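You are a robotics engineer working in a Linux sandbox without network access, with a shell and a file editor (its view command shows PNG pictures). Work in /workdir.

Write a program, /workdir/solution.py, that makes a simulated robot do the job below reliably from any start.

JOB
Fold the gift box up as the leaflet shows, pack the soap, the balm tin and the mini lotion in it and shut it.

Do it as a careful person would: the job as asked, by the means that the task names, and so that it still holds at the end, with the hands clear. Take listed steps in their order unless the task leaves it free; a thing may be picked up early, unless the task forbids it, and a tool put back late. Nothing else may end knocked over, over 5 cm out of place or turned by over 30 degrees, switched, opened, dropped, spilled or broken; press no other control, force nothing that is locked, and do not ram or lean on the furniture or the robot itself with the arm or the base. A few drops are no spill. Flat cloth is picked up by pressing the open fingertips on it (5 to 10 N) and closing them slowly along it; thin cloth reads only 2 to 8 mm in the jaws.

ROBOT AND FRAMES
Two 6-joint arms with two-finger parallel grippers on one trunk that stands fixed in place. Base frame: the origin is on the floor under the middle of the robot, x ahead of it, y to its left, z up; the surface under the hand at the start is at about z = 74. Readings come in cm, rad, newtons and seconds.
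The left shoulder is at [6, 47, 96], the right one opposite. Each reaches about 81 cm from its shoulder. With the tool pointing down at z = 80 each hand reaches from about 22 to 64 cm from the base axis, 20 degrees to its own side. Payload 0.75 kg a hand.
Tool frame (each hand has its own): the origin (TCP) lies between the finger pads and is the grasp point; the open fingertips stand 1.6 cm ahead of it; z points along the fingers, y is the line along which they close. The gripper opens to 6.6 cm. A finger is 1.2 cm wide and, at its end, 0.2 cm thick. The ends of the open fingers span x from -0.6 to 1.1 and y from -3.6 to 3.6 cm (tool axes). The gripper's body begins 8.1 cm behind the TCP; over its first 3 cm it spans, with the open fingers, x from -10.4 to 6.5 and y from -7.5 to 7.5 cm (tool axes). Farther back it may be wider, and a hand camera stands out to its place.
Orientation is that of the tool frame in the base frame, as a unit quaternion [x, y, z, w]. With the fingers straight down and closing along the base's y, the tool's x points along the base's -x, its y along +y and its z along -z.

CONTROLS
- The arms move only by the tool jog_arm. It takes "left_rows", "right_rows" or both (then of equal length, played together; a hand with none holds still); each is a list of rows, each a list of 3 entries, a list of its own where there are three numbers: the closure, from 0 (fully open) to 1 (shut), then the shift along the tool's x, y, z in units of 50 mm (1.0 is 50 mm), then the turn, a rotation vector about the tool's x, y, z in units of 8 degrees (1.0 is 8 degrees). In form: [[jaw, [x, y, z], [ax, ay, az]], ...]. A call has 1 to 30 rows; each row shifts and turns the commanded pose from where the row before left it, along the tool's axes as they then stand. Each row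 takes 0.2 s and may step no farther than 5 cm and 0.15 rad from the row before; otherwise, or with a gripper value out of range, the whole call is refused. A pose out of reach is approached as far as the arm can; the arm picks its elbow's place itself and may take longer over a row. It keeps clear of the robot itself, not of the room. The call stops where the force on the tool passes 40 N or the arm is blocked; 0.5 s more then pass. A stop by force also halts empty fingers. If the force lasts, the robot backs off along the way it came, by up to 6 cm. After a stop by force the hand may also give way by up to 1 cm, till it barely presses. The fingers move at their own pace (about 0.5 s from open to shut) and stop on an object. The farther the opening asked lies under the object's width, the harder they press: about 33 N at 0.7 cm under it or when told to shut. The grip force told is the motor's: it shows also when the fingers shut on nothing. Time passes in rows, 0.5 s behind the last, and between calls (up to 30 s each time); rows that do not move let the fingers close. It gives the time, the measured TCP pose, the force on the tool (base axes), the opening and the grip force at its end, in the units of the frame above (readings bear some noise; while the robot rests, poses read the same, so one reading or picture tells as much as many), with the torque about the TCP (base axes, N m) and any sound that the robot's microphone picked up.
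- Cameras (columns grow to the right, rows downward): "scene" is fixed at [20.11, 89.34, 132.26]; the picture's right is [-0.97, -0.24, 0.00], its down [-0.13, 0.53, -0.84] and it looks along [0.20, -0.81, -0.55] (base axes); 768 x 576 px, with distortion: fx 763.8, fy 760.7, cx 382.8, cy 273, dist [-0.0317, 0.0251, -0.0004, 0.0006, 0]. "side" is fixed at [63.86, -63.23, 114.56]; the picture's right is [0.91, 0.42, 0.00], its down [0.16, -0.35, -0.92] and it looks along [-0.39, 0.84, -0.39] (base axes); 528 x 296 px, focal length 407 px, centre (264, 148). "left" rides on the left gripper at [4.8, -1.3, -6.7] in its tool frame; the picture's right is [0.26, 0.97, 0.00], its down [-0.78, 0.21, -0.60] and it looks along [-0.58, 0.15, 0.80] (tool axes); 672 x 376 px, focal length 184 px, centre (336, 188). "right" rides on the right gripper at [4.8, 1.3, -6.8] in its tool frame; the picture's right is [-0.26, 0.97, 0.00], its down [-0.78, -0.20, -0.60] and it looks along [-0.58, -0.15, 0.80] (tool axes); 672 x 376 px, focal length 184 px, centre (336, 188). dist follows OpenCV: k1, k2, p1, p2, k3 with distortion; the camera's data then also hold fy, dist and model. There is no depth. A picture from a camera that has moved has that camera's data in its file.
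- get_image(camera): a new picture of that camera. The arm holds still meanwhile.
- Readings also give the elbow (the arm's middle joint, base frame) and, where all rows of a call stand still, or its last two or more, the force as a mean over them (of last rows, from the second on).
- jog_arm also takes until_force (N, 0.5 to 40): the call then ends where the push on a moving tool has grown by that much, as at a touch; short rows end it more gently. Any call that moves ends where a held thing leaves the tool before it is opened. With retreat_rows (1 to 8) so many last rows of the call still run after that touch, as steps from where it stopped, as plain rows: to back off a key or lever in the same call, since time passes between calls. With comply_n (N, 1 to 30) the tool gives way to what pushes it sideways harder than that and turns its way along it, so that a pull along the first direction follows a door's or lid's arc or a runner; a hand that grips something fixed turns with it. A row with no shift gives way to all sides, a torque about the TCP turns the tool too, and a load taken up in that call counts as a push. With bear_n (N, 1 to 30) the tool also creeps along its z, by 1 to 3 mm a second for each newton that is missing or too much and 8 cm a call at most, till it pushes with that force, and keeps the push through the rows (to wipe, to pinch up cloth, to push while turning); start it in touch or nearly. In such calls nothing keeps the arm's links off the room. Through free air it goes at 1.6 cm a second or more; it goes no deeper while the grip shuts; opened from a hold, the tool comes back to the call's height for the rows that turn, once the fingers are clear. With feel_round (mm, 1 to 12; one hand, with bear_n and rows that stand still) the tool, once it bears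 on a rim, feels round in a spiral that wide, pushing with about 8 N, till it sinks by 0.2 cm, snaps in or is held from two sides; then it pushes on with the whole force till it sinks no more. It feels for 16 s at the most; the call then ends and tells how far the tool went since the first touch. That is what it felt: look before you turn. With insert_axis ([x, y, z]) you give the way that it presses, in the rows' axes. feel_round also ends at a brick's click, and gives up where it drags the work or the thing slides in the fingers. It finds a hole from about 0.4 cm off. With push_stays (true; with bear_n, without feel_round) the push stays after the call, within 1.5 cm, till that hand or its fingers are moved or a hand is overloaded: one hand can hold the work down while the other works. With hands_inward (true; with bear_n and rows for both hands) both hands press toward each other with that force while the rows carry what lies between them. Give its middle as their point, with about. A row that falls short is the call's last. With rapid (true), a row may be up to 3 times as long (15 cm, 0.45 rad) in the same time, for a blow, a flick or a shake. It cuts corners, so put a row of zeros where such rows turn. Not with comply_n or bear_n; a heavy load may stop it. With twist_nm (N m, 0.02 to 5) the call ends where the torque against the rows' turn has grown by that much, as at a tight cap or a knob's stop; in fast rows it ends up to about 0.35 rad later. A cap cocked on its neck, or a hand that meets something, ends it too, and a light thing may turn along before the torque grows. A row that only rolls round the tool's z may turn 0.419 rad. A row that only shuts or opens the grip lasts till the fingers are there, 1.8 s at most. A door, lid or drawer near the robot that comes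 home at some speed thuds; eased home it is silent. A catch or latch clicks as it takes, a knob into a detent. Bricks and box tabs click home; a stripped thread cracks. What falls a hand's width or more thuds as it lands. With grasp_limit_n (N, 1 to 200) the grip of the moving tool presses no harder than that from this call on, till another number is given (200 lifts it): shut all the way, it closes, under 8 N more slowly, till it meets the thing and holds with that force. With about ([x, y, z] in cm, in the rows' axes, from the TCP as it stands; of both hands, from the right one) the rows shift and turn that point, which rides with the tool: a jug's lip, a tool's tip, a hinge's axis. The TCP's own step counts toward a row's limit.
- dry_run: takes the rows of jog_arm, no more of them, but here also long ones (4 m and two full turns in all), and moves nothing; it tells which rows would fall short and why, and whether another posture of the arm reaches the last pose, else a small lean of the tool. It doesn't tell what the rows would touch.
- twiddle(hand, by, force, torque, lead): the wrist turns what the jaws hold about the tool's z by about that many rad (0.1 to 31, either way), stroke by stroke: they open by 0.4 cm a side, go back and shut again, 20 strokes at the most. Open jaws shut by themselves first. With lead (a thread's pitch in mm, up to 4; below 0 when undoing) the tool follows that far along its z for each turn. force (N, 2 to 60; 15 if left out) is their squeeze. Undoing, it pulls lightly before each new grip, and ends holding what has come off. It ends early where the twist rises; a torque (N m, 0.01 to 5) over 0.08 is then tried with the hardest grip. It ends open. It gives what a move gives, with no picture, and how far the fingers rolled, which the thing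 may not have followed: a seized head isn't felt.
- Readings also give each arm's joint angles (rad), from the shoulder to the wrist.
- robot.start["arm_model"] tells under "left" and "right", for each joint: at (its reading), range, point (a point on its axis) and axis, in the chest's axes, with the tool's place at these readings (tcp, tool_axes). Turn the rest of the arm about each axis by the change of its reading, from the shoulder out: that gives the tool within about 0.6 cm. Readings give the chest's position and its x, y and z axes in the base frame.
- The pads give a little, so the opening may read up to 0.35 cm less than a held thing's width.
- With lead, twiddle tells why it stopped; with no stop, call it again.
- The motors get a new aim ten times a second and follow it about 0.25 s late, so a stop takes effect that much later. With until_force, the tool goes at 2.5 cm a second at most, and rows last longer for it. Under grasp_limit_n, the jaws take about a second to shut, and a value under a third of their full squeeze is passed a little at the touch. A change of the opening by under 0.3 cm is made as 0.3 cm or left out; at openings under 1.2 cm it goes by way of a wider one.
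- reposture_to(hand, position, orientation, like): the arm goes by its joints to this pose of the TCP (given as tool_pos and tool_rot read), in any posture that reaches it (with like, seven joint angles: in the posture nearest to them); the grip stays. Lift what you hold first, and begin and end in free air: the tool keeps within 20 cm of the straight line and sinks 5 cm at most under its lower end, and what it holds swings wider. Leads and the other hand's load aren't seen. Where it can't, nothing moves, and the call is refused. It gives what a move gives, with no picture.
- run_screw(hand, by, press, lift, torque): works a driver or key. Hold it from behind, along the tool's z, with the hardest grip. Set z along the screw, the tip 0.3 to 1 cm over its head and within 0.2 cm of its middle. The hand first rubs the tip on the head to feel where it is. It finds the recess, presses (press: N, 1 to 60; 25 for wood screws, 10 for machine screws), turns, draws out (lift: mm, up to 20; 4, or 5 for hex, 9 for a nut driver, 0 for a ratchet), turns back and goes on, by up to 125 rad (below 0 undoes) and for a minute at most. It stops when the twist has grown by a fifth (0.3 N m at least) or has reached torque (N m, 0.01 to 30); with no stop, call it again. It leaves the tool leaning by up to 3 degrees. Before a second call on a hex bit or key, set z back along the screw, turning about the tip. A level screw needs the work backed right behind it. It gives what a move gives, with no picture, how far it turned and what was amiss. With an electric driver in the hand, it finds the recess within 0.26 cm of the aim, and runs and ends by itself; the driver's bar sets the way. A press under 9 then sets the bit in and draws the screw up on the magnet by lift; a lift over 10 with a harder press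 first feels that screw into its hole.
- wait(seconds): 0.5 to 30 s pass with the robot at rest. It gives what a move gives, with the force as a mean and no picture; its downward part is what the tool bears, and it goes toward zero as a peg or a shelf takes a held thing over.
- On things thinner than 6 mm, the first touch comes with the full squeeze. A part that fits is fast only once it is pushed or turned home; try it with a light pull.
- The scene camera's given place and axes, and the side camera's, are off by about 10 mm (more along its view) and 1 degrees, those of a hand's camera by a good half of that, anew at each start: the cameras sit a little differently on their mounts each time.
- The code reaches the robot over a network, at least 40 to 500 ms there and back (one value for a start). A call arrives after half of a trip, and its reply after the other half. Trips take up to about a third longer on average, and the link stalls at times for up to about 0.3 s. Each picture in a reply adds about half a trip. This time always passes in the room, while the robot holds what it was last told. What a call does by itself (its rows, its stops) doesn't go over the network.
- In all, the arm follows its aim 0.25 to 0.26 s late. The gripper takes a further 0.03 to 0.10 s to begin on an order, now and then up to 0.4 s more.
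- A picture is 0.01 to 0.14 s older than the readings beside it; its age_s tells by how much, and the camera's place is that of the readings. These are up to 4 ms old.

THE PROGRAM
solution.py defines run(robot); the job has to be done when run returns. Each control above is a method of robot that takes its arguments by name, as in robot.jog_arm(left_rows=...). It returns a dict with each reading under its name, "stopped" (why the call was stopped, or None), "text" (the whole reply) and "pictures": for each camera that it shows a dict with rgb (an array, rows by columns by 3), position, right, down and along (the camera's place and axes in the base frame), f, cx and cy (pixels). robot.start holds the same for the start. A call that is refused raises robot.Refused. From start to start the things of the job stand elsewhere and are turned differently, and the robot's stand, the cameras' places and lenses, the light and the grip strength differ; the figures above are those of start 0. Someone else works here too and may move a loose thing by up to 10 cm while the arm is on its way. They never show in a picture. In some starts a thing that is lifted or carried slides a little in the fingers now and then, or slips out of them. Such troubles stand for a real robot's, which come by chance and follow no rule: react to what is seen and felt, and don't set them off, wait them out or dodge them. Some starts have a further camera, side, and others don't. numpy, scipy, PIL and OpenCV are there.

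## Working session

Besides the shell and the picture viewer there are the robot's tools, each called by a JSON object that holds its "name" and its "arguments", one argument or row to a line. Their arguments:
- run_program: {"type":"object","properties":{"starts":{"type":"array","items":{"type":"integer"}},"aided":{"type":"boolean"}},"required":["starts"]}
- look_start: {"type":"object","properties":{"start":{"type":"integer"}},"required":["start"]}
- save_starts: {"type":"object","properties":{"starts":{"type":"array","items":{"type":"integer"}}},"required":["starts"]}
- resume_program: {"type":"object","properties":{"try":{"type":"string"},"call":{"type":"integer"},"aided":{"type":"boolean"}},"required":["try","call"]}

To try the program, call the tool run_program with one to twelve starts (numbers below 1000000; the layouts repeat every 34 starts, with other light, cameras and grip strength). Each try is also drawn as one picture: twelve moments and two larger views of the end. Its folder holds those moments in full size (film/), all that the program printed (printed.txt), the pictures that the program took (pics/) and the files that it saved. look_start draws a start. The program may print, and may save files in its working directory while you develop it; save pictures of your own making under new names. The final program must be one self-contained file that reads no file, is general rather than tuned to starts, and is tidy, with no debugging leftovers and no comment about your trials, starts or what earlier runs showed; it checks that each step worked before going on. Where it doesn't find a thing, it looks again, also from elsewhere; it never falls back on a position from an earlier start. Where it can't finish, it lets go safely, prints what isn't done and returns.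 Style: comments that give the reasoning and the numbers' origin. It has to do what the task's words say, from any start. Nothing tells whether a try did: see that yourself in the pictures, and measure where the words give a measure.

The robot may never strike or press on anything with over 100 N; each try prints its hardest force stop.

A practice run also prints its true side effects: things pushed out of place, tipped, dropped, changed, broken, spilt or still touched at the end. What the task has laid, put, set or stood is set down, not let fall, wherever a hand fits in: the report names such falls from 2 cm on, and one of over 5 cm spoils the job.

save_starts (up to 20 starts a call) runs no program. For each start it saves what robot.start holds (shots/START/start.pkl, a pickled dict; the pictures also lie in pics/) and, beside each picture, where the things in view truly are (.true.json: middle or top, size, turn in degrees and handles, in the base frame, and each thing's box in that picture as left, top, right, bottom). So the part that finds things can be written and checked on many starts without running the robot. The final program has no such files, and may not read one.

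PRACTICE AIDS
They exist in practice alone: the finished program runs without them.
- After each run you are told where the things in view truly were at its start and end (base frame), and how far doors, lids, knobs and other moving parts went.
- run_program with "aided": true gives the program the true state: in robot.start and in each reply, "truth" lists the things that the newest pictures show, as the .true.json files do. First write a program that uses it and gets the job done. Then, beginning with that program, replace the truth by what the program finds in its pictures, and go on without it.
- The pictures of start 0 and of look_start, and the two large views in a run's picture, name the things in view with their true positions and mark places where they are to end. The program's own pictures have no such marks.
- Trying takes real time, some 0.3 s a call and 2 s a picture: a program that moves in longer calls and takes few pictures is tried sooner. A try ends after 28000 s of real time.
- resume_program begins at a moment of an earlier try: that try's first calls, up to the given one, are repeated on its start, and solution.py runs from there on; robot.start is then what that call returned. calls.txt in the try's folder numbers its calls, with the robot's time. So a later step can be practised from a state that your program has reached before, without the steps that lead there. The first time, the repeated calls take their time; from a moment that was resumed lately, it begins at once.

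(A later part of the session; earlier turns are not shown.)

```bash
cd /workdir; cat src/2_vision.py
```

```text
# -------------------------------------------------------------------------------------------- seeing the card

def camera(picture):
    """A picture with its camera's place p, its axes R, and the colour measures that tell card from the rest."""
    u, _, v = np.linalg.svd(np.column_stack([picture['right'], picture['down'], picture['along']]))
    r, g, b = np.moveaxis(picture['rgb'].astype(np.float32), -1, 0)
    # The card's redness is 0.3 or more in any light; table, board and cut edges stay under 0.15.
    return dict(picture, p=V(*picture['position']), R=u @ v, tone=np.dstack([r - g, (r - g) / (r + g + b + 12), g]))


def project(cam, points):
    d = (points - cam['p']) @ cam['R']
    z = np.maximum(d[..., 2], 0.3)
    x, y = d[..., 0] / z, d[..., 1] / z
    if 'dist' in cam:
        k1, k2, p1, p2, k3 = cam['dist']
        r = np.minimum(x * x + y * y, 1)
        g = 1 + k1 * r + k2 * r**2 + k3 * r**3
        x, y = x * g + 2 * p1 * x * y + p2 * (r + 2 * x * x), y * g + p1 * (r + 2 * y * y) + 2 * p2 * x * y
    return np.stack([cam['cx'] + cam['f'] * x, cam['cy'] + cam.get('fy', cam['f']) * y], -1)


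def top_view(cam, image, centre, span, step):
    """The image as seen from straight above on the level plane through centre, and each cell's place."""
    ticks = np.arange(-int(span / step), int(span / step) + 1) * step
    x, y = np.meshgrid(ticks, ticks)
    cells = centre + np.dstack([x, y, 0 * x])
    return cv2.remap(image, project(cam, cells).astype(np.float32), None, cv2.INTER_LINEAR), cells


def is_red(tone):
    return tone[..., 1] > 0.2


def is_backdrop(tone):
    """Neither card nor the robot, which is dark and may hide card."""
    return (tone[..., 1] < 0.12) & (tone[..., 2] > 45)


def is_table(tone):
    return (tone[..., 1] < -0.015) & (tone[..., 2] > 45)


def fill(mask, corners):
    cv2.fillConvexPoly(mask, cv2.convexHull((corners.clip(-8e3, 8e3) * 4).astype(np.int32)), 1, shift=2)


def silhouette(cam, poses):
    mask = np.zeros(cam['rgb'].shape[:2], np.uint8)
    for corners in slabs(poses):
        if ((corners - cam['p']) @ cam['R'][:, 2]).min() < 1:       # keep what lies before the lens
            corners = np.linspace(corners, np.roll(corners, -1, 0), 12).reshape(-1, 3)
            corners = corners[(corners - cam['p']) @ cam['R'][:, 2] > 1]
        if len(corners) > 2:
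            fill(mask, project(cam, corners))
    return mask


def unhidden(cam, poses, points):
    """Which points have no card before them; the last 0.4 cm are their own panel."""
    clear = np.ones(len(points), bool)
    for k, (R, t) in enumerate(poses.values()):
        eye = (cam['p'] - t) @ R
        rays = (points - cam['p']) @ R
        share = -eye[2] / (rays[:, 2] + 1e-9)
        before = (share > 0) & ((1 - share) * np.linalg.norm(rays, axis=1) > 0.4)
        clear &= ~(before & within(k, eye + rays * share[:, None]))
    return clear


def expected_edges(cam, poses, clearance):
    """The rim points that should show: as the border of the red, or as a brown cut edge with red on both sides.

    Gives their indices, places, pixels, the outward normals in the picture, and which are of the second kind.
    """
    Rs, shifts = (V(*part)[OWNER] for part in zip(*poses.values()))
    rim, along, outward = (np.einsum('nij,nj->ni', Rs, v) for v in (RIM, ALONG, OUTWARD))
    points = rim + shifts
    uv = project(cam, points)
    normal = (project(cam, points + 0.05 * along) - uv)[:, ::-1] * (1, -1)
    normal /= np.linalg.norm(normal, axis=1, keepdims=True) + 1e-9

    def across(shift):
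        return ((project(cam, points + shift) - uv) * normal).sum(1)

    normal *= np.sign(across(0.05 * outward))[:, None]
    face, to_eye = Rs[:, :, 2] * CARD / 2, cam['p'] - points
    half_width = across(face)
    mask = silhouette(cam, poses)
    size = np.array(mask.shape[::-1])

    def covered(pixels):
        at = np.rint(uv + normal * (np.abs(half_width) + abs(pixels))[:, None] * np.sign(pixels)).astype(int)
        return mask[tuple(at.clip(0, size - 1).T[::-1])] > 0

    in_view = (-to_eye @ cam['R'][:, 2] > 3) & (uv > 5).all(1) & (uv < size - 6).all(1)
    border = in_view & ~(covered(2.2) | covered(4) | covered(max(4, clearance)))
    line = (in_view & IS_CUT & ((outward * to_eye).sum(1) > 0) & (np.abs(half_width) > 0.45)
            & covered(3) & covered(-3) & unhidden(cam, poses, points))
    # At a cut edge the red ends with the face that is in sight, at a crease with the outer one.
    side = np.where(IS_CUT, np.sign((face * to_eye).sum(1)), np.sign(half_width)) * border
    i = np.flatnonzero(border | line)
    points = (points + face * side[:, None])[i]
    return i, points, project(cam, points), normal[i], line[i]


def find_edges(cam, uv, normal, line, reach):
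    """Search the picture along each normal: how many pixels off the edge truly lies, and whether it was found."""
    steps = np.arange(-reach - 3, reach + 4.0)
    at = (uv[:, None] + steps[None, :, None] * normal[:, None]).astype(np.float32)
    tone = cv2.remap(cam['tone'], at, None, cv2.INTER_LINEAR, borderMode=cv2.BORDER_REPLICATE)
    excess, red = tone[..., 0], tone[..., 1]
    step = (excess[:, 2:-4] - excess[:, 4:-2]) / 6 * (
        is_red(tone[:, :-6]) & is_backdrop(tone[:, 6:]) & (red[:, 5:-1] < 0.14))
    dip = (np.minimum(red[:, :-6], red[:, 6:]) - red[:, 3:-3]) / 0.07 * (is_red(tone[:, :-6]) & is_red(tone[:, 6:]))
    strength = np.where(line[:, None], dip, step) * np.exp(-0.5 * (steps[3:-3] / reach) ** 2)
    best, row = strength.argmax(1), np.arange(len(uv))[:, None]
    window = best[:, None] + np.arange(7)
    excess, red = excess[row, window], red[row, window]
    fall = np.maximum(excess[:, :-1] - excess[:, 1:], 0)
    depth = np.maximum(red[:, [0, 6]].min(1, keepdims=True) - red, 0)
    fine = np.where(line, depth @ np.arange(-3, 4) / (depth.sum(1) + 1e-6),
                    fall @ np.arange(-2.5, 3) / (fall.sum(1) + 1e-6))
    return steps[best + 3] + fine, strength.max(1) > 1


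class World:
    """A Kalman estimate of all that the pictures tell, as one vector x with covariance P.

    Per arm: 6 joint offsets, a shift, and 6 errors of the camera's mount. Then the scene camera's 6 errors, the
    box (place, tilt, heading), the angles of the 14 creases, and 6 errors of the present picture alone.
    """
    AT = {'left': 0, 'right': 15, 'scene': 30}
    BOX, FOLD, OWN = 36, 42, 56
    NEAR, WIDE = (14, 9, 6, 4, 3, 2), (50, 36, 24, 16, 10, 6, 4, 3, 2)      # pixels searched, round by round

    def __init__(self, start):
        self.mount = {}
        for hand in SHOULDER:
            cam = camera(start['pictures'][hand])
            p, R, _ = forward(hand, joints(hand, start))
            self.mount[hand] = (cam['p'] - p) @ R, R.T @ cam['R']
        self.forget()

    def forget(self):
        # Spreads as the task gives them: a hand is 2 to 6 degrees off, the scene camera 1 cm and 1 degree, a
        # hand's camera half of that.
        arm = np.r_[np.radians([1.5, 1.2, 1.5, 3.5, 2, 2.5]), 0.25, 0.25, 0.4, [0.45] * 3, [0.009] * 3]
        spread = np.r_[arm, arm, [1.2] * 3, [0.015] * 3, 3, 3, 0.02, 0.001, 0.001, 0.1, [0.1] * 14, [1] * 6]
        self.x, self.P = np.zeros(len(spread)), np.diag(spread**2)
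        self.put((42, 10, TABLE), 0)        # the middle of the reach, where the search begins
        self.calibrating = True

    def box(self, x=None):
        """The box frame's origin and axes."""
        b = (self.x if x is None else x)[self.BOX:self.FOLD]
        return b[:3].copy(), turn((b[3], b[4], 0)) @ turn(EZ * b[5])

    @property
    def yaw(self):
        return math.degrees(self.x[self.BOX + 5])

    def poses(self, x):
        return fold_up(*self.box(x), x[self.FOLD:self.OWN])

    def angle(self, crease):
        return self.x[self.FOLD + CREASES.index(crease)]

    def doubt(self, first, spreads):
        for i, spread in enumerate(spreads, first):
            self.P[i, :] = self.P[:, i] = 0
            self.P[i, i] = spread**2

    def folded(self, crease, angle, spread):
        self.x[self.FOLD + CREASES.index(crease)] = angle
        self.doubt(self.FOLD + CREASES.index(crease), [spread])

    def put(self, origin, yaw, tilt=0):
        self.x[self.BOX:self.FOLD] = *origin, *np.radians([tilt * cosd(yaw), tilt * sind(yaw), yaw])

    def moved(self, cm, degrees, held=False):
        """A box in a pinch may stand 3 mm and 2 degrees off what is meant; a free one lies flat."""
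        if not held:
            self.put((*self.box()[0][:2], TABLE), self.yaw)
        self.doubt(self.BOX, (cm, cm, *((0.25, 0.03, 0.03) if held else (0.02, 0.001, 0.001)), math.radians(degrees)))

    def corrected(self, cam, x):
        """The camera where x puts it, and how its place and turn depend on x."""
        name = cam['name']
        i = self.AT[name]
        A = np.zeros((6, len(x)))
        A[:, self.OWN:] = np.eye(6)
        if name == 'scene':
            p, R = cam['told'][0] + x[i:i + 3], turn(x[i + 3:i + 6]) @ cam['told'][1]
            A[:, i:i + 6] = np.eye(6)
        else:
            tcp, tool, J = forward(name, cam['told'] + x[i:i + 6])
            offset, axes = self.mount[name]
            lever = tool @ (offset + x[i + 9:i + 12])
            p, R = tcp + x[i + 6:i + 9] + lever, tool @ turn(x[i + 12:i + 15]) @ axes
            J[:3] += np.cross(J[3:].T, lever).T
            A[:, i:i + 6], A[:3, i + 6:i + 9], A[:3, i + 9:i + 12], A[3:, i + 12:i + 15] = J, np.eye(3), tool, tool
        return dict(cam, p=p + x[self.OWN:self.OWN + 3], R=turn(x[self.OWN + 3:]) @ R), A

    def view(self, name, reply):
        cam = camera(reply['pictures'][name])
        told = cam['p'], cam['R']
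        if name != 'scene':         # a hand camera's place stands for the joint readings of that moment
            offset, axes = self.mount[name]
            tool = cam['R'] @ axes.T
            told = inverse(name, cam['p'] - tool @ offset, tool)
        self.x[self.OWN:] = 0
        return self.corrected(dict(cam, name=name, told=told), self.x)[0]

    def fit(self, cam, reaches=NEAR):
        """Pull the model's edges onto the picture's. Nothing is changed unless they then agree."""
        self.x[self.OWN:] = 0
        self.doubt(self.OWN, np.repeat([0.07, 0.002], 3) * (0.3 if cam['name'] == 'scene' else 1))
        free = np.arange(0 if self.calibrating else self.BOX, len(self.x))
        prior, x = np.linalg.inv(self.P[np.ix_(free, free)]), self.x.copy()
        for reach in reaches:
            cam, A = self.corrected(cam, x)
            poses = self.poses(x)
            i, points, uv, normal, line = expected_edges(cam, poses, 0.6 * reach)
            if len(i) < 20:
                return False
            off, found = find_edges(cam, uv, normal, line, reach)
            found &= ~line | (reach < 10)       # thin lines are too alike for a wide search
            if found.sum() < 20:
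                return False
            i, points, uv, normal, off = (a[found] for a in (i, points, uv, normal, off))
            slope = np.stack([((project(cam, points + 0.01 * e) - uv) * normal).sum(1) / 0.01 for e in np.eye(3)], 1)
            J = -np.c_[slope, np.cross(points - cam['p'], slope)] @ A
            J[:, self.BOX:self.FOLD] = np.c_[slope, np.cross(points - self.box(x)[0], slope)]
            for k, crease in enumerate(CREASES):
                (R, t), (_, point, axis, _) = poses[crease], PANELS[crease]
                J[:, self.FOLD + k] = MOVES_WITH[i, k] * np.radians(np.cross(points - t - R @ point, slope) @ R @ axis)
            J, step, noise = J[:, free], np.zeros(len(free)), max(0.5, reach / 4)
            for _ in range(5):                  # least squares, with outliers weighted down
                weight = 1 / (1 + ((off - J @ step) / (1.5 * noise)) ** 2) / (2 * noise) ** 2
                H = J.T @ (J * weight[:, None]) + prior
                step = np.linalg.solve(H, J.T @ (weight * off) - prior @ (x - self.x)[free])
            x[free] += step
        agree = np.abs(off - J @ step) < 1
        inside = cv2.erode(silhouette(cam, poses), np.ones((5, 5))) > 0
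        if agree.sum() < 40 or agree.mean() < 0.7 or is_table(cam['tone'])[inside].mean() > 0.04:
            return False
        self.x = x
        self.P[np.ix_(free, free)] = np.linalg.inv(H)
        return True

    def misfit(self, cam, x):
        """How much of the picture is red where the model has no red, or the other way round."""
        poses = self.poses(x)
        drawn = silhouette(cam, poses)
        _, _, uv, _, line = expected_edges(cam, poses, 4)
        for u, v in np.rint(uv[line]).astype(int):
            drawn[v - 1:v + 1, u - 1:u + 2] = 0
        tone = cam['tone']
        error = (np.clip((tone[..., 1] - 0.12) / 0.18, 0, 1) - drawn) * (is_red(tone) | (tone[..., 2] > 45))
        return float((cv2.GaussianBlur(error, (0, 0), 1.5) ** 2).sum())

    def sweep(self, cams, crease, angles):
        """Set a crease whose angle is unknown to the one that explains the pictures best."""
        k, x = self.FOLD + CREASES.index(crease), self.x.copy()
        costs = [sum(self.misfit(cam, x) for cam in cams) + 0.05 * abs(x[k] - self.x[k]) for x[k] in angles]
        self.folded(crease, angles[int(np.argmin(costs))], 5)

    def find_box(self, cam, span, swing):
        """Slide and turn the card's outline over the red on the table, this far from where it is thought to be."""
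        step, middle = 0.5, V(*self.box()[0][:2], TABLE + CARD)
        tone, cells = top_view(cam, cam['tone'], middle, span + 30, step)
        votes = is_red(tone).astype(np.float32) - is_backdrop(tone)
        x, best = self.x.copy(), (0.4, None, None)      # 0.4: the least share of the outline that has to show
        for yaw in self.yaw + np.arange(-swing, swing, 3):
            x[self.BOX + 5] = math.radians(yaw)
            shape = np.zeros((161, 161), np.uint8)
            for corners in slabs(self.poses(x)):
                rays = corners - cam['p']
                shadow = cam['p'] + rays * (middle[2] - cam['p'][2]) / rays[:, 2:]
                fill(shape, (shadow - middle)[:, :2] / step + 80)
            kernel = (2.0 * shape - cv2.dilate(shape, np.ones((7, 7)))) / shape.sum()
            score = cv2.filter2D(votes, -1, kernel, borderType=cv2.BORDER_CONSTANT)
            score[np.abs(cells - middle).max(-1) > span] = 0
            if score.max() > best[0]:
                best = score.max(), cells.reshape(-1, 3)[score.argmax()], yaw
        if best[1] is not None:
            self.put(*best[1:])
            self.moved(3, 6)
        return best[1] is not None


# ------------------------------------------------------------------------------------------- seeing the goods
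# Per thing: length, width and height, and a drawing of its top as layers (from, to, width, colour) along its
# length. A layer without width is a disc.

GOODS = {
    'soap': ((7.5, 4.8, 2.2), [(-3.65, 3.65, 4.6, (178, 142, 150)), (-2.75, 2.75, 3.35, (207, 199, 175))]),
    'tin': ((4.9, 4.9, 2.0), [(0, 2.35, 0, (150, 152, 135)), (0, 1.87, 0, (58, 86, 65))]),
    'lotion': ((10.1, 3.8, 2.2), [(-4.95, 3, 3.6, (195, 120, 62)), (3, 5, 3.4, (214, 202, 177)),
                                  (-3.85, 2.3, 2.7, (216, 206, 182)), (-0.8, 0, 1.4, (217, 168, 120))])}
SYMMETRY = {'lotion': 360, 'tin': 1, 'soap': 180}       # degrees after which the top looks the same


def tints(rgb):
    """Brightness and two hues as logarithms, so that light and colour cast only add a constant."""
    r, g, b = np.moveaxis(np.log(rgb.astype(np.float32) + 12), -1, 0)
    return np.dstack([(r + g + b) / 3, 2 * (r - g), 2 * (b - g)])


def drawing(name, yaw, step):
    """The top's tints, slightly blurred as a camera shows them, and weights that cover the top alone."""
    size, layers = GOODS[name]
    n = int(0.56 * size[0] / step)
    x, y = np.meshgrid(*[np.arange(-3 * n - 1, 3 * n + 2) * step / 3] * 2)
    u, v = x * cosd(yaw) + y * sind(yaw), y * cosd(yaw) - x * sind(yaw)
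    rgba = np.zeros((*x.shape, 4), np.float32)
    for a, b, width, colour in layers:
        rgba[(u > a) & (u < b) & (abs(v) < width / 2) if width else np.hypot(u, v) < b] = (*colour, 1)
    rgba = cv2.resize(rgba, (2 * n + 1, 2 * n + 1), interpolation=cv2.INTER_AREA)
    soft, top = cv2.GaussianBlur(rgba, (0, 0), 0.14 / step), (rgba[..., 3] > 0.6).astype(np.float32)
    return tints(soft[..., :3] / np.maximum(soft[..., 3:], 0.01)), top / top.sum()


def match(cam, name, centre, span, step, yaws):
    """The best correlation of the drawing with the picture, less a toll for the wrong hue: score, place, yaw."""
    blur = 0.08 * cam['f'] / norm(centre - cam['p'])        # the drawings leave out print finer than 2 mm
    rgb, cells = top_view(cam, cv2.GaussianBlur(cam['rgb'], (0, 0), blur), centre, span + 6, step)
    seen, best = tints(rgb), (-9, centre, 0)
    for yaw in yaws:
        drawn, weights = drawing(name, yaw, step)
        mean = (drawn * weights[..., None]).sum((0, 1))
        drawn -= mean
        level = cv2.filter2D(seen, -1, weights)
        contrast = np.maximum((cv2.filter2D(seen**2, -1, weights) - level**2).sum(2), 0)
        own = (drawn**2 * weights[..., None]).sum()
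        shared = sum(cv2.filter2D(seen[..., k], -1, drawn[..., k] * weights) for k in range(3))
        score = shared / np.sqrt(own * (contrast + 0.05 * own)) - 0.4 * ((level - mean)[..., 1:] ** 2).sum(2)
        score[np.abs(cells - centre).max(-1) > span] = -9
        if score.max() > best[0]:
            best = score.max(), cells.reshape(-1, 3)[score.argmax()], yaw
    return best


def find_good(cam, name, around, span):
    """The middle of a thing's top and its heading, if it lies within span of a point under it; else None."""
    centre = around + EZ * GOODS[name][0][2]
    _, top, yaw = match(cam, name, centre, span, 0.3, range(0, SYMMETRY[name], 10))
    score, top, yaw = match(cam, name, top, 0.6, 0.1, yaw + np.arange(-7.5, 8, 1.5))
    return (top, yaw) if score > 0.55 else None     # a top in full view scores about 0.8, anything else under 0.5
```

```bash
cd /workdir; cat src/5_job.py; cat dev/debug.py dev/mk dev/lg dev/mall
```

```text
# ---------------------------------------------------------------------------------------- packing and shutting

class Job(Folder):
    # Side by side, each with its length along X. They leave room for a finger beside each, and keep 1 cm from the
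    # side walls and the front wall, where the wings and the flap come down.
    PLACES = {'soap': (-3.6, -1.4), 'tin': (4.3, -1.4), 'lotion': (1, 3.7)}
    GRIP = 0.7      # height of the fingertips over what a thing lies on
    # For things at the end of the reach, the mildest first: the hand's lean along the thing and across it, and a
    # skew of the jaws, which turn the thing as they shut.
    GRIPS = sorted(itertools.product(range(-40, 41, 8), range(-12, 13, 6), range(-24, 25, 12)),
                   key=lambda grip: np.abs(grip) @ (1, 3, 1.5))

    def locate(self, name):
        """The middle of a thing's top and its heading: by the scene camera, else by a hand's, from place to place."""
        left, right = self.arms
        for arm, x, y in ((None, 0, 0), (right, 38, -8), (left, 36, 16), (right, 48, -20), (right, 32, -30),
                          (left, 44, 30), (right, 34, 2)):
            if arm:
                self.park(left if arm is right else right)
                self.up(arm, 18)
                arm.travel(V(x, y, 92), DOWN, TIP, OPEN)
                self.go(settle=True)
            found = find_good(self.picture(arm.hand if arm else 'scene'), name, V(44, -6, BOARD), 36)
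            if found:
                return found
        raise Stuck(f'the {name} is not to be seen')

    def lies_packed(self, name, top, yaw):
        length, width, _ = GOODS[name][0]
        c, s = abs(cosd(yaw - self.world.yaw)), abs(sind(yaw - self.world.yaw))
        half = V(length, width) / 2 if name == 'tin' else V(length * c + width * s, length * s + width * c) / 2
        middle = ((top - self.origin) @ self.B)[:2]
        return all(middle - half > (-7.9, -5.7)) and all(middle + half < (7.9, 7.2))

    def bare_spot(self):
        """Bare table that both hands reach, with as much room round it as a thing and the open fingers need."""
        views = [top_view(cam, cam['tone'], V(38, 0, TABLE), 22, 0.5) for cam in map(self.picture, ('scene', 'right'))]
        bare = np.any([is_table(cv2.blur(tone, (3, 3))) for tone, _ in views], 0)
        room, cells = cv2.distanceTransform(bare.astype(np.uint8), cv2.DIST_L2, 5) * 0.5, views[0][1]
        left, right = (np.linalg.norm((cells - shoulder)[..., :2], axis=2) for shoulder in SHOULDER.values())
        score = np.minimum(room, 6) - 0.02 * right - 9 * ((left > 57) | (right > 63) | (cells[..., 0] < 30))
        return cells.reshape(-1, 3)[score.argmax()]

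    def plan(self, arm, name, top, yaw, goal):
        """The most upright grip that reaches both the thing and the goal: the hand's orientation at each, or None."""
        def reaches(point, R):
            return arm.reaches(point, R) and arm.reaches(point + 7 * EZ, R)

        def bearing(point):
            return math.degrees(math.atan2(*(point - SHOULDER[arm.hand])[1::-1]))

        def twist(point, R):
            return abs(arm.solve(point, R)[5])

        low, into_box = top - 1.5 * EZ, goal[2] > TABLE
        for along, across, skew in self.GRIPS[:1] if into_box else self.GRIPS:
            if (GOODS[name][0][1] + 1.2 * abs(sind(skew))) / cosd(skew) > OPEN - 1:
                continue
            pairs = []
            for heading in range(0, 360, 30) if name == 'tin' else (yaw, yaw + 180):
                pick = rz(heading + skew) @ rot(EX, across) @ rot(EY, along) @ DOWN
                puts = ([self.B @ DOWN, self.B @ rz(180) @ DOWN] if into_box
                        else [rz(bearing(goal) - bearing(top)) @ pick])
                pairs += [(pick, put) for put in puts if reaches(low, pick) and reaches(goal + EZ, put)]
            if pairs:
                return min(pairs, key=lambda pair: twist(low, pair[0]) + twist(goal + EZ, pair[1]))
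        return None

    def hover(self, arm, name, top, yaw, goal):
        """Go over a thing and look till it lies as expected. Gives the point under it and the plan for the grip."""
        for _ in range(3):
            plan = self.plan(arm, name, top, yaw, goal)
            if plan is None:
                break
            self.over(arm, (top + 4 * EZ - self.origin) @ self.B, self.B.T @ plan[0], TIP, OPEN)
            cam, under = self.picture(arm.hand), V(*top[:2], BOARD)
            found = find_good(cam, name, under, 12)
            if found is None:
                break
            tone = top_view(cam, cam['tone'], V(*found[0][:2], TABLE), 5, 0.5)[0]
            under[2] = TABLE + CARD if is_red(tone).mean() > 0.3 else TABLE if is_table(tone).mean() > 0.3 else BOARD
            was, (top, yaw) = top, find_good(cam, name, under, 12) or found
            plan = self.plan(arm, name, top, yaw, goal)
            if plan and norm((top - was)[:2]) < 1.5:
                return V(*top[:2], under[2]), *plan
        raise Bumped(f'the {name} is elsewhere')

    def carry(self, arm, name, top, yaw, goal):
        """Take a thing across its width and set it down at goal, low all the way in case it slips out."""
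        under, pick, put = self.hover(arm, name, top, yaw, goal)
        width = GOODS[name][0][1]
        grip = EZ * max(self.GRIP, 0.2 + abs(pick[2, 1]) * OPEN / 2 + abs(pick[2, 0]) * 0.6)
        height = TABLE + (6.9 if arm is self.left else 5)       # 1.2 cm over the walls, or the other things
        here, there = ((point + grip - self.origin) @ self.B for point in (under, goal))
        self.over(arm, here, self.B.T @ pick, TIP, OPEN, 0)
        self.to(arm, opening=0, n=4)
        self.go()
        if not -0.7 < arm.width - width < 1.2:
            raise Bumped(f'the {name} is not in the hand')
        self.up(arm, height - TABLE)
        arm.travel(V(*goal[:2], height), put)
        self.go(settle=True)
        if arm is self.left:        # it may lie off the middle in the fingers
            tips = self.base(self.at(arm, measured=True))
            found = find_good(self.picture(arm.hand), name, tips - grip, 3)
            there[0] -= (found[0] - tips) @ self.B[:, 0] if found else 0
        self.over(arm, there + 0.5 * EZ, self.B.T @ put, TIP, None, 0)
        self.to(arm, there, force=-2 * EZ)
        self.go()
        self.to(arm, opening=arm.width + 0.9, n=3)
        self.up(arm, 10)
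        self.go()

    def pack_good(self, name):
        """Only the right hand reaches the board and only the left one stands upright over the box: they relay."""
        left, right = self.arms
        found = None
        for _ in range(10):
            try:
                found = found or self.locate(name)
                if self.lies_packed(name, *found):
                    return
                place = self.base((*self.PLACES[name], CARD))
                arm = left if self.plan(left, name, *found, place) else right
                self.park(right if arm is left else left)
                goal = place if arm is left else self.bare_spot()
                self.carry(arm, name, *found, goal)
                found = find_good(self.picture(arm.hand), name, goal, 6)
            except Bumped:
                found = None
                self.let_go()
                self.look_at_lid()
        raise Stuck(f'the {name} is not in the box')

    def pack(self):
        self.present(39, 17.5, 15)      # leaves bare table before it
        self.release(self.right)
        self.go()
        self.look_at_lid()
        for name in GOODS:
            self.pack_good(name)

    # ---- shutting. Angles are the lid's against the table: 0 is wide open, 180 shut.

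    @staticmethod
    def on_lid(angle, radius, gap=0):
        """A point over the lid's outside. The back wall rises with the lid till it meets its ears, at 87."""
        return (V(0, HALF_Y, CARD / 2) + rot(EX, min(angle, 87)) @ EY * BACK
                + rot(EX, angle) @ V(0, radius, -CARD / 2 - gap))

    def push_lid(self, angle, start, back=0, n=2):
        """The left hand's front finger on the lid, ever nearer its crease, which leaves room for the right hand."""
        radius = np.interp(angle, (50, 145), (11.5, 5.3))
        R = rot(EX, -np.interp(angle, (50, 90, 150, 168), (52, 44, 44, 38))) @ DOWN
        force = rot(EX, angle) @ EZ * np.interp(angle, (start, 90), (0, 20)) / radius - EY * back
        self.to(self.left, self.on_lid(angle, radius), R, TIP - EY * np.sign(R[1, 1]) * 3.5, force, n=n)

    def push_flap(self, lid, flap, radius, force, gap=0, n=2):
        Q = rot(EX, lid + flap)
        self.to(self.right, self.on_lid(lid, LID, -CARD / 2) + Q @ V(0, radius, -CARD / 2 - gap),
                tip=TIP - EX * np.interp(lid + flap, (215, 235), (0, 0.6)), force=Q @ EZ * force, n=n)

    def shut_lid(self):
        left, right = self.arms
        start, flap = self.world.angle('back_wall') + self.world.angle('lid'), self.world.angle('flap')
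        R = rot(EX, -52) @ DOWN
        self.over(left, self.on_lid(start, 16, 2.5), R, TIP - EY * np.sign(R[1, 1]) * 3.5, OPEN, 21)
        self.to(left, self.on_lid(start, 11.5, 2))
        self.go(settle=True)
        R = lean(-10, -45)
        self.over(right, (0, -6.55, 5.8), R, lowest_tip(R), 0)
        self.to(right, (0, -6.55, 4.95), force=-18 * EZ)     # on the front wall, against the push on the lid
        self.go()
        for angle in np.linspace(start, 144, 13):
            self.push_lid(angle, start)
            self.to(right, force=(0, np.interp(angle, (start, 90, 120, 144), (1, 5, 5, 1)), -18), n=2)
        self.go()
        self.to(right)
        self.to(right, (0, -10, 7), n=3)
        self.go()
        self.push_lid(155, start, n=5)
        self.to(right, (0, -11, 11))
        self.go(settle=True)
        self.push_flap(155, flap, 2.8, 0, gap=1.2, n=None)
        self.go(settle=True)
        for share in np.linspace(0, 1, 6):      # the flap is bent past square, so that it clears the front wall
            self.push_flap(155, flap + (106 - flap) * share, 2.7, 5 * share)
            self.push_lid(155, start, 3.5 * share)
        self.go()
        for angle, radius in ((159, 2.4), (163, 1.9), (166, 1.4)):
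            self.push_flap(angle, 104, radius, 6, n=3)
            self.push_lid(angle, start, 4, n=3)
        self.go()
        self.to(right, (0, -8, 8))
        self.push_lid(166, start, n=3)
        self.to(right, (0, -7.5, 10))
        self.to(right, self.on_lid(166, 11.3, 1.2), tip=lowest_tip(R))
        self.go()
        self.to(right, self.on_lid(166, 11.3))
        self.go()
        self.to(right, self.on_lid(180, 11.5), force=-5 * EZ, n=8)
        self.to(left, self.at(left) + (0, 1, 1.5), n=4)
        self.go()
        self.robot.wait(seconds=5)
        self.up(right, 12)
        self.up(left, 14)
        self.go()
        for crease, angle in (('back_wall', 88), ('lid', 90), ('flap', 88)):
            self.world.folded(crease, angle, 3)
        self.park(right)
        self.overlook()
        self.doubts = {'lid': (0, 96)}
        self.look(1, 3)

    def shut(self):
        self.park(self.right)
        self.look_at_lid()
        self.repeat('the lid is not shut', 1, lambda: self.world.angle('back_wall') + self.world.angle('lid') > 176,
                    self.shut_lid)

    def clear(self):
        self.park(self.left, 22)
        self.park(self.right)

    STEPS = ('survey', 'place_blank', 'raise_sides', 'fold_ears', 'crease_front', 'roll_front', 'raise_back',
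             'fold_lid_tabs', 'pack', 'shut', 'clear')


def run(robot):
    job = Job(robot)
    for k, step in enumerate(job.STEPS):
        try:
            getattr(job, step)()
        except (Stuck, Bumped, robot.Refused) as trouble:
            job.let_go()
            print(f'Stopped: {trouble}. Not done: {", ".join(job.STEPS[k:])}.')
            return
    print('The box is folded, packed and shut.')


# ================================================================ development only
import sys, pickle, base64
np.set_printoptions(precision=2, suppress=True, linewidth=200)
_log = open('log.txt', 'w')
def log(*a): print(*a, file=_log, flush=True)
RESUME = None
D = dict(calls=0, T={}, t0=None, step=0, text='', t=0)
def _short(n): return 'gw' if n == 'far_wing' else ''.join(w[0] for w in n.split('_'))
_f = lambda v, d=1: ','.join(f'{x:.{d}f}' for x in v)
class Spy:
    def __init__(s, r): s.r, s.start, s.Refused = r, r.start, r.Refused; s.note(r.start)
    def note(s, r):
        D['t'] = r.get('t', D['t'])
        for t in D['T'].values(): t['old'] = 1
        for t in r.get('truth') or []:
            D['T'][t['name'].replace('gift box ', '').replace('right', 'far').replace('left', 'near').replace('lid wing', 'wing').replace('tuck ', '').replace('lid flap', 'flap').replace('balm ', '').replace('mini ', '').replace(' ', '_')] = dict(t)
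    def __getattr__(s, n):
        def call(**k):
            r = getattr(s.r, n)(**k); D['calls'] += 1; s.note(r); D['last'] = r if n != 'get_image' else D.get('last')
            D['text'] += ' '.join(l for l in r['text'].split('\n') if l and not l.startswith(('t:', 't ', 'left_', 'right_', 'chest', 'left joints', 'right joints', 'stops so'))) if n != 'get_image' else ''
            return r
        return call
def _truth(j):
    T = D['T']
    if 'gift_box' not in T: return ''
    b = T['gift_box']; e = V(*b['centre'][:2], b['yaw']) - V(*j.origin[:2], j.world.yaw)
    if D['t0'] is not None: e -= D['t0']
    return _f(e) + (f" T{b['tilt']}" if b['tilt'] else '') + ' ' + ' '.join(f"{_short(n)}={t['now']:.0f}" + '?' * t.get('old', 0) for n, t in sorted(T.items()) if 'now' in t and abs(t['now']) > 2.5)
def _who():
    f = sys._getframe(2); names = []
    while f and len(names) < 2:
        if f.f_code.co_name not in ('act', '<lambda>', '_go', '_look', '_repeat', 'repeat', 'fold'): names.append(f.f_code.co_name)
        f = f.f_back
    return '<'.join(names)
_go0, _look0, _repeat0, _fit0, _find0, _pg0 = Hands.go, Hands.look, Folder.repeat, World.fit, find_good, Job.pack_good
def _go(s, settle=False, **k):
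    arms = [a for a in s.arms if a.rows]; who = _who(); goal = {a: a.meant for a in arms}; err = ''
    try: return _go0(s, settle, **k)
    except Bumped as e: err = f' BUMPED {e}'; raise
    finally:
        if arms and (err or D['text'] or settle and max(norm(a.pose(a.q)[0] - a.pose(goal[a])[0]) for a in arms) > 1.3 or not who.startswith(('over<', 'park', 'overlook', 'calibrate'))):
            out = f"#{D['calls']} {who}"
            for a in arms:
                now = s.at(a, measured=True); p, R = a.pose(goal[a])
                out += f" {a.hand[0]} {_f(now)} e {_f(now - (p + R @ a.tip - s.origin) @ s.B)} F {_f(V(*D['last'][a.hand + '_contact_force']) @ s.B, 0)}" + (f" w{a.width:.2f}" if a.width < 6.4 else '')
            log(out, '|', _truth(s), D['text'][:300], err)
        D['text'] = ''
def _fit(w, cam, *a):
    ok = _fit0(w, cam, *a); D['fits'] = D.get('fits', '') + (cam['name'][0].upper() if ok else cam['name'][0] + '!'); return ok
def _look(s, *a, **k):
    D['fits'] = ''; _save(s, 'look', (a, k))
    try: _look0(s, *a, **k)
    finally:
        W = s.world; T = D['T']; bad = [f"{_short(n)}{W.angle(n) - T[n]['now']:+.0f}" for n in CREASES if n in T and not T[n].get('old') and abs(W.angle(n) - T[n]['now']) > 4]
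        log(f"#{D['calls']} LOOK {D['fits']} at {_f((*s.origin[:2], W.yaw))}", ' '.join(f'{_short(n)}={W.angle(n):.0f}' for n in (s.doubts or CREASES) if s.doubts or abs(W.angle(n)) > 2.5), 'OFF ' + ' '.join(bad) if bad else '', '|', _truth(s))
def _findgood(cam, name, around, span):
    r = _find0(cam, name, around, span); t = D['T'].get(name)
    log(f"#{D['calls']} FIND {name} {cam['name']} span {span} z {around[2]:.1f}", 'none' if r is None else f'{_f(r[0])} yaw {r[1]:.0f}', f"| {_f(V(*t['centre']) - V(*(D['t0'][:2] if D['t0'] is not None else (0, 0)), 0))} yaw {t['yaw']} T{t.get('tilt')}{'?' * t.get('old', 0)}" if t else '')
    return r
def _save(j, tag, more=None):
    W = j.world
    pickle.dump(dict(x=W.x, P=W.P, mount=W.mount, cal=W.calibrating, arms=[{k: v for k, v in a.__dict__.items() if k != 'world'} for a in j.arms], origin=j.origin, B=j.B,
                     pinch=j.pinching and j.pinching.hand, attrs={k: v for k, v in j.__dict__.items() if k not in ('robot', 'world', 'left', 'right', 'arms', 'pinching')}, D={k: v for k, v in D.items() if k != 'last'}, more=more), open(f"{tag}{D['calls']}.pkl", 'wb'))
def _repeat(s, what, tries, done, act):
    def act2(): _save(s, 'w'); log(f"-- #{D['calls']} t={D['t']:.0f} try: {what}"); return act()
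    return _repeat0(s, what, tries, done, act2)
def _pg(s, name): _save(s, 'w'); log(f"-- #{D['calls']} t={D['t']:.0f} pack {name}"); return _pg0(s, name)
Hands.go, Hands.look, Folder.repeat, World.fit, find_good, Job.pack_good = _go, _look, _repeat, _fit, _findgood, _pg
STOP = None
def run(robot):
    import traceback
    if RESUME:
        S = pickle.loads(base64.b64decode(RESUME)); D.update(S['D']); robot = Spy(robot)
        job = Job.__new__(Job); W = job.world = World.__new__(World); W.x, W.P, W.mount, W.calibrating = S['x'], S['P'], S['mount'], S['cal']
        job.robot, job.origin, job.B = robot, S['origin'], S['B']; job.left, job.right = job.arms = [Arm.__new__(Arm), Arm.__new__(Arm)]
        for a, d in zip(job.arms, S['arms']): a.__dict__.update(d, world=W)
        job.__dict__.update(S['attrs']); job.pinching = S['pinch'] and getattr(job, S['pinch'])
    else:
        robot = Spy(robot); job = Job(robot)
    for k, step in list(enumerate(job.STEPS))[D['step']:]:
        if step == STOP: break
        D['step'] = k; _save(job, 'w'); log(f"== #{D['calls']} t={D['t']:.0f} {step}")
        try:
            getattr(job, step)()
            if step == 'survey':
                x = job.world.x
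                if 'gift_box' in D['T']: D['t0'] = V(*D['T']['gift_box']['centre'][:2], 0) - V(*job.origin[:2], 0)
                log('cal', D['fits'], np.degrees(x[:6]).round(1), np.degrees(x[15:21]).round(1), D['t0'], _f((*job.origin[:2], job.world.yaw)))
        except (Stuck, Bumped, robot.Refused) as trouble:
            log('STOPPED', step, repr(trouble), [f'{f.name}:{f.lineno}' for f in traceback.extract_tb(trouble.__traceback__)][-4:]); job.let_go(); print('stopped at', step, trouble); return
    log('FINISHED', f"t={D['t']:.0f}", _truth(job)); print('finished')
#!/usr/bin/env python3
"""mk [final] [runs/X/wN.pkl] [stop=step] [extra.py]: build solution.py"""
import sys,glob,base64,os
os.chdir('/workdir'); s=''.join(open(f).read() for f in sorted(glob.glob('src/*.py')))
if 'final' not in sys.argv:
    s+=open('dev/debug.py').read()
    for a in sys.argv[1:]:
        if a.endswith('.pkl'): s=s.replace('RESUME = None','RESUME = %r'%base64.b64encode(open(a,'rb').read()).decode())
        if a.startswith('stop='): s=s.replace('STOP = None','STOP = %r'%a[5:])
        if a.endswith('.py'): s+=open(a).read()
open('solution.py','w').write(s); compile(s,'solution.py','exec')
#!/bin/bash
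# lg [n] : last run's log, constant angles left out
cat ${2:-$(/workdir/dev/L)}/log.txt | sed -E 's/(fbe|ffe|nbe|nfe|fs|ns|fw)=(8[7-9]|9[0-2]) //g; s/iw=(9[7-9]|10[0-2]) //; s/wt=(7[7-9]|8[0-2]) //' | tail -n ${1:-200} | cut -c1-260
#!/bin/bash
cd /workdir; (python3 dev/mock2.py $(seq 0 16) -p "$@" > /tmp/m1.txt &  python3 dev/mock2.py $(seq 17 33) -p "$@" > /tmp/m2.txt; wait); cat /tmp/m1.txt /tmp/m2.txt > /tmp/m.txt; python3 dev/msum.py
```

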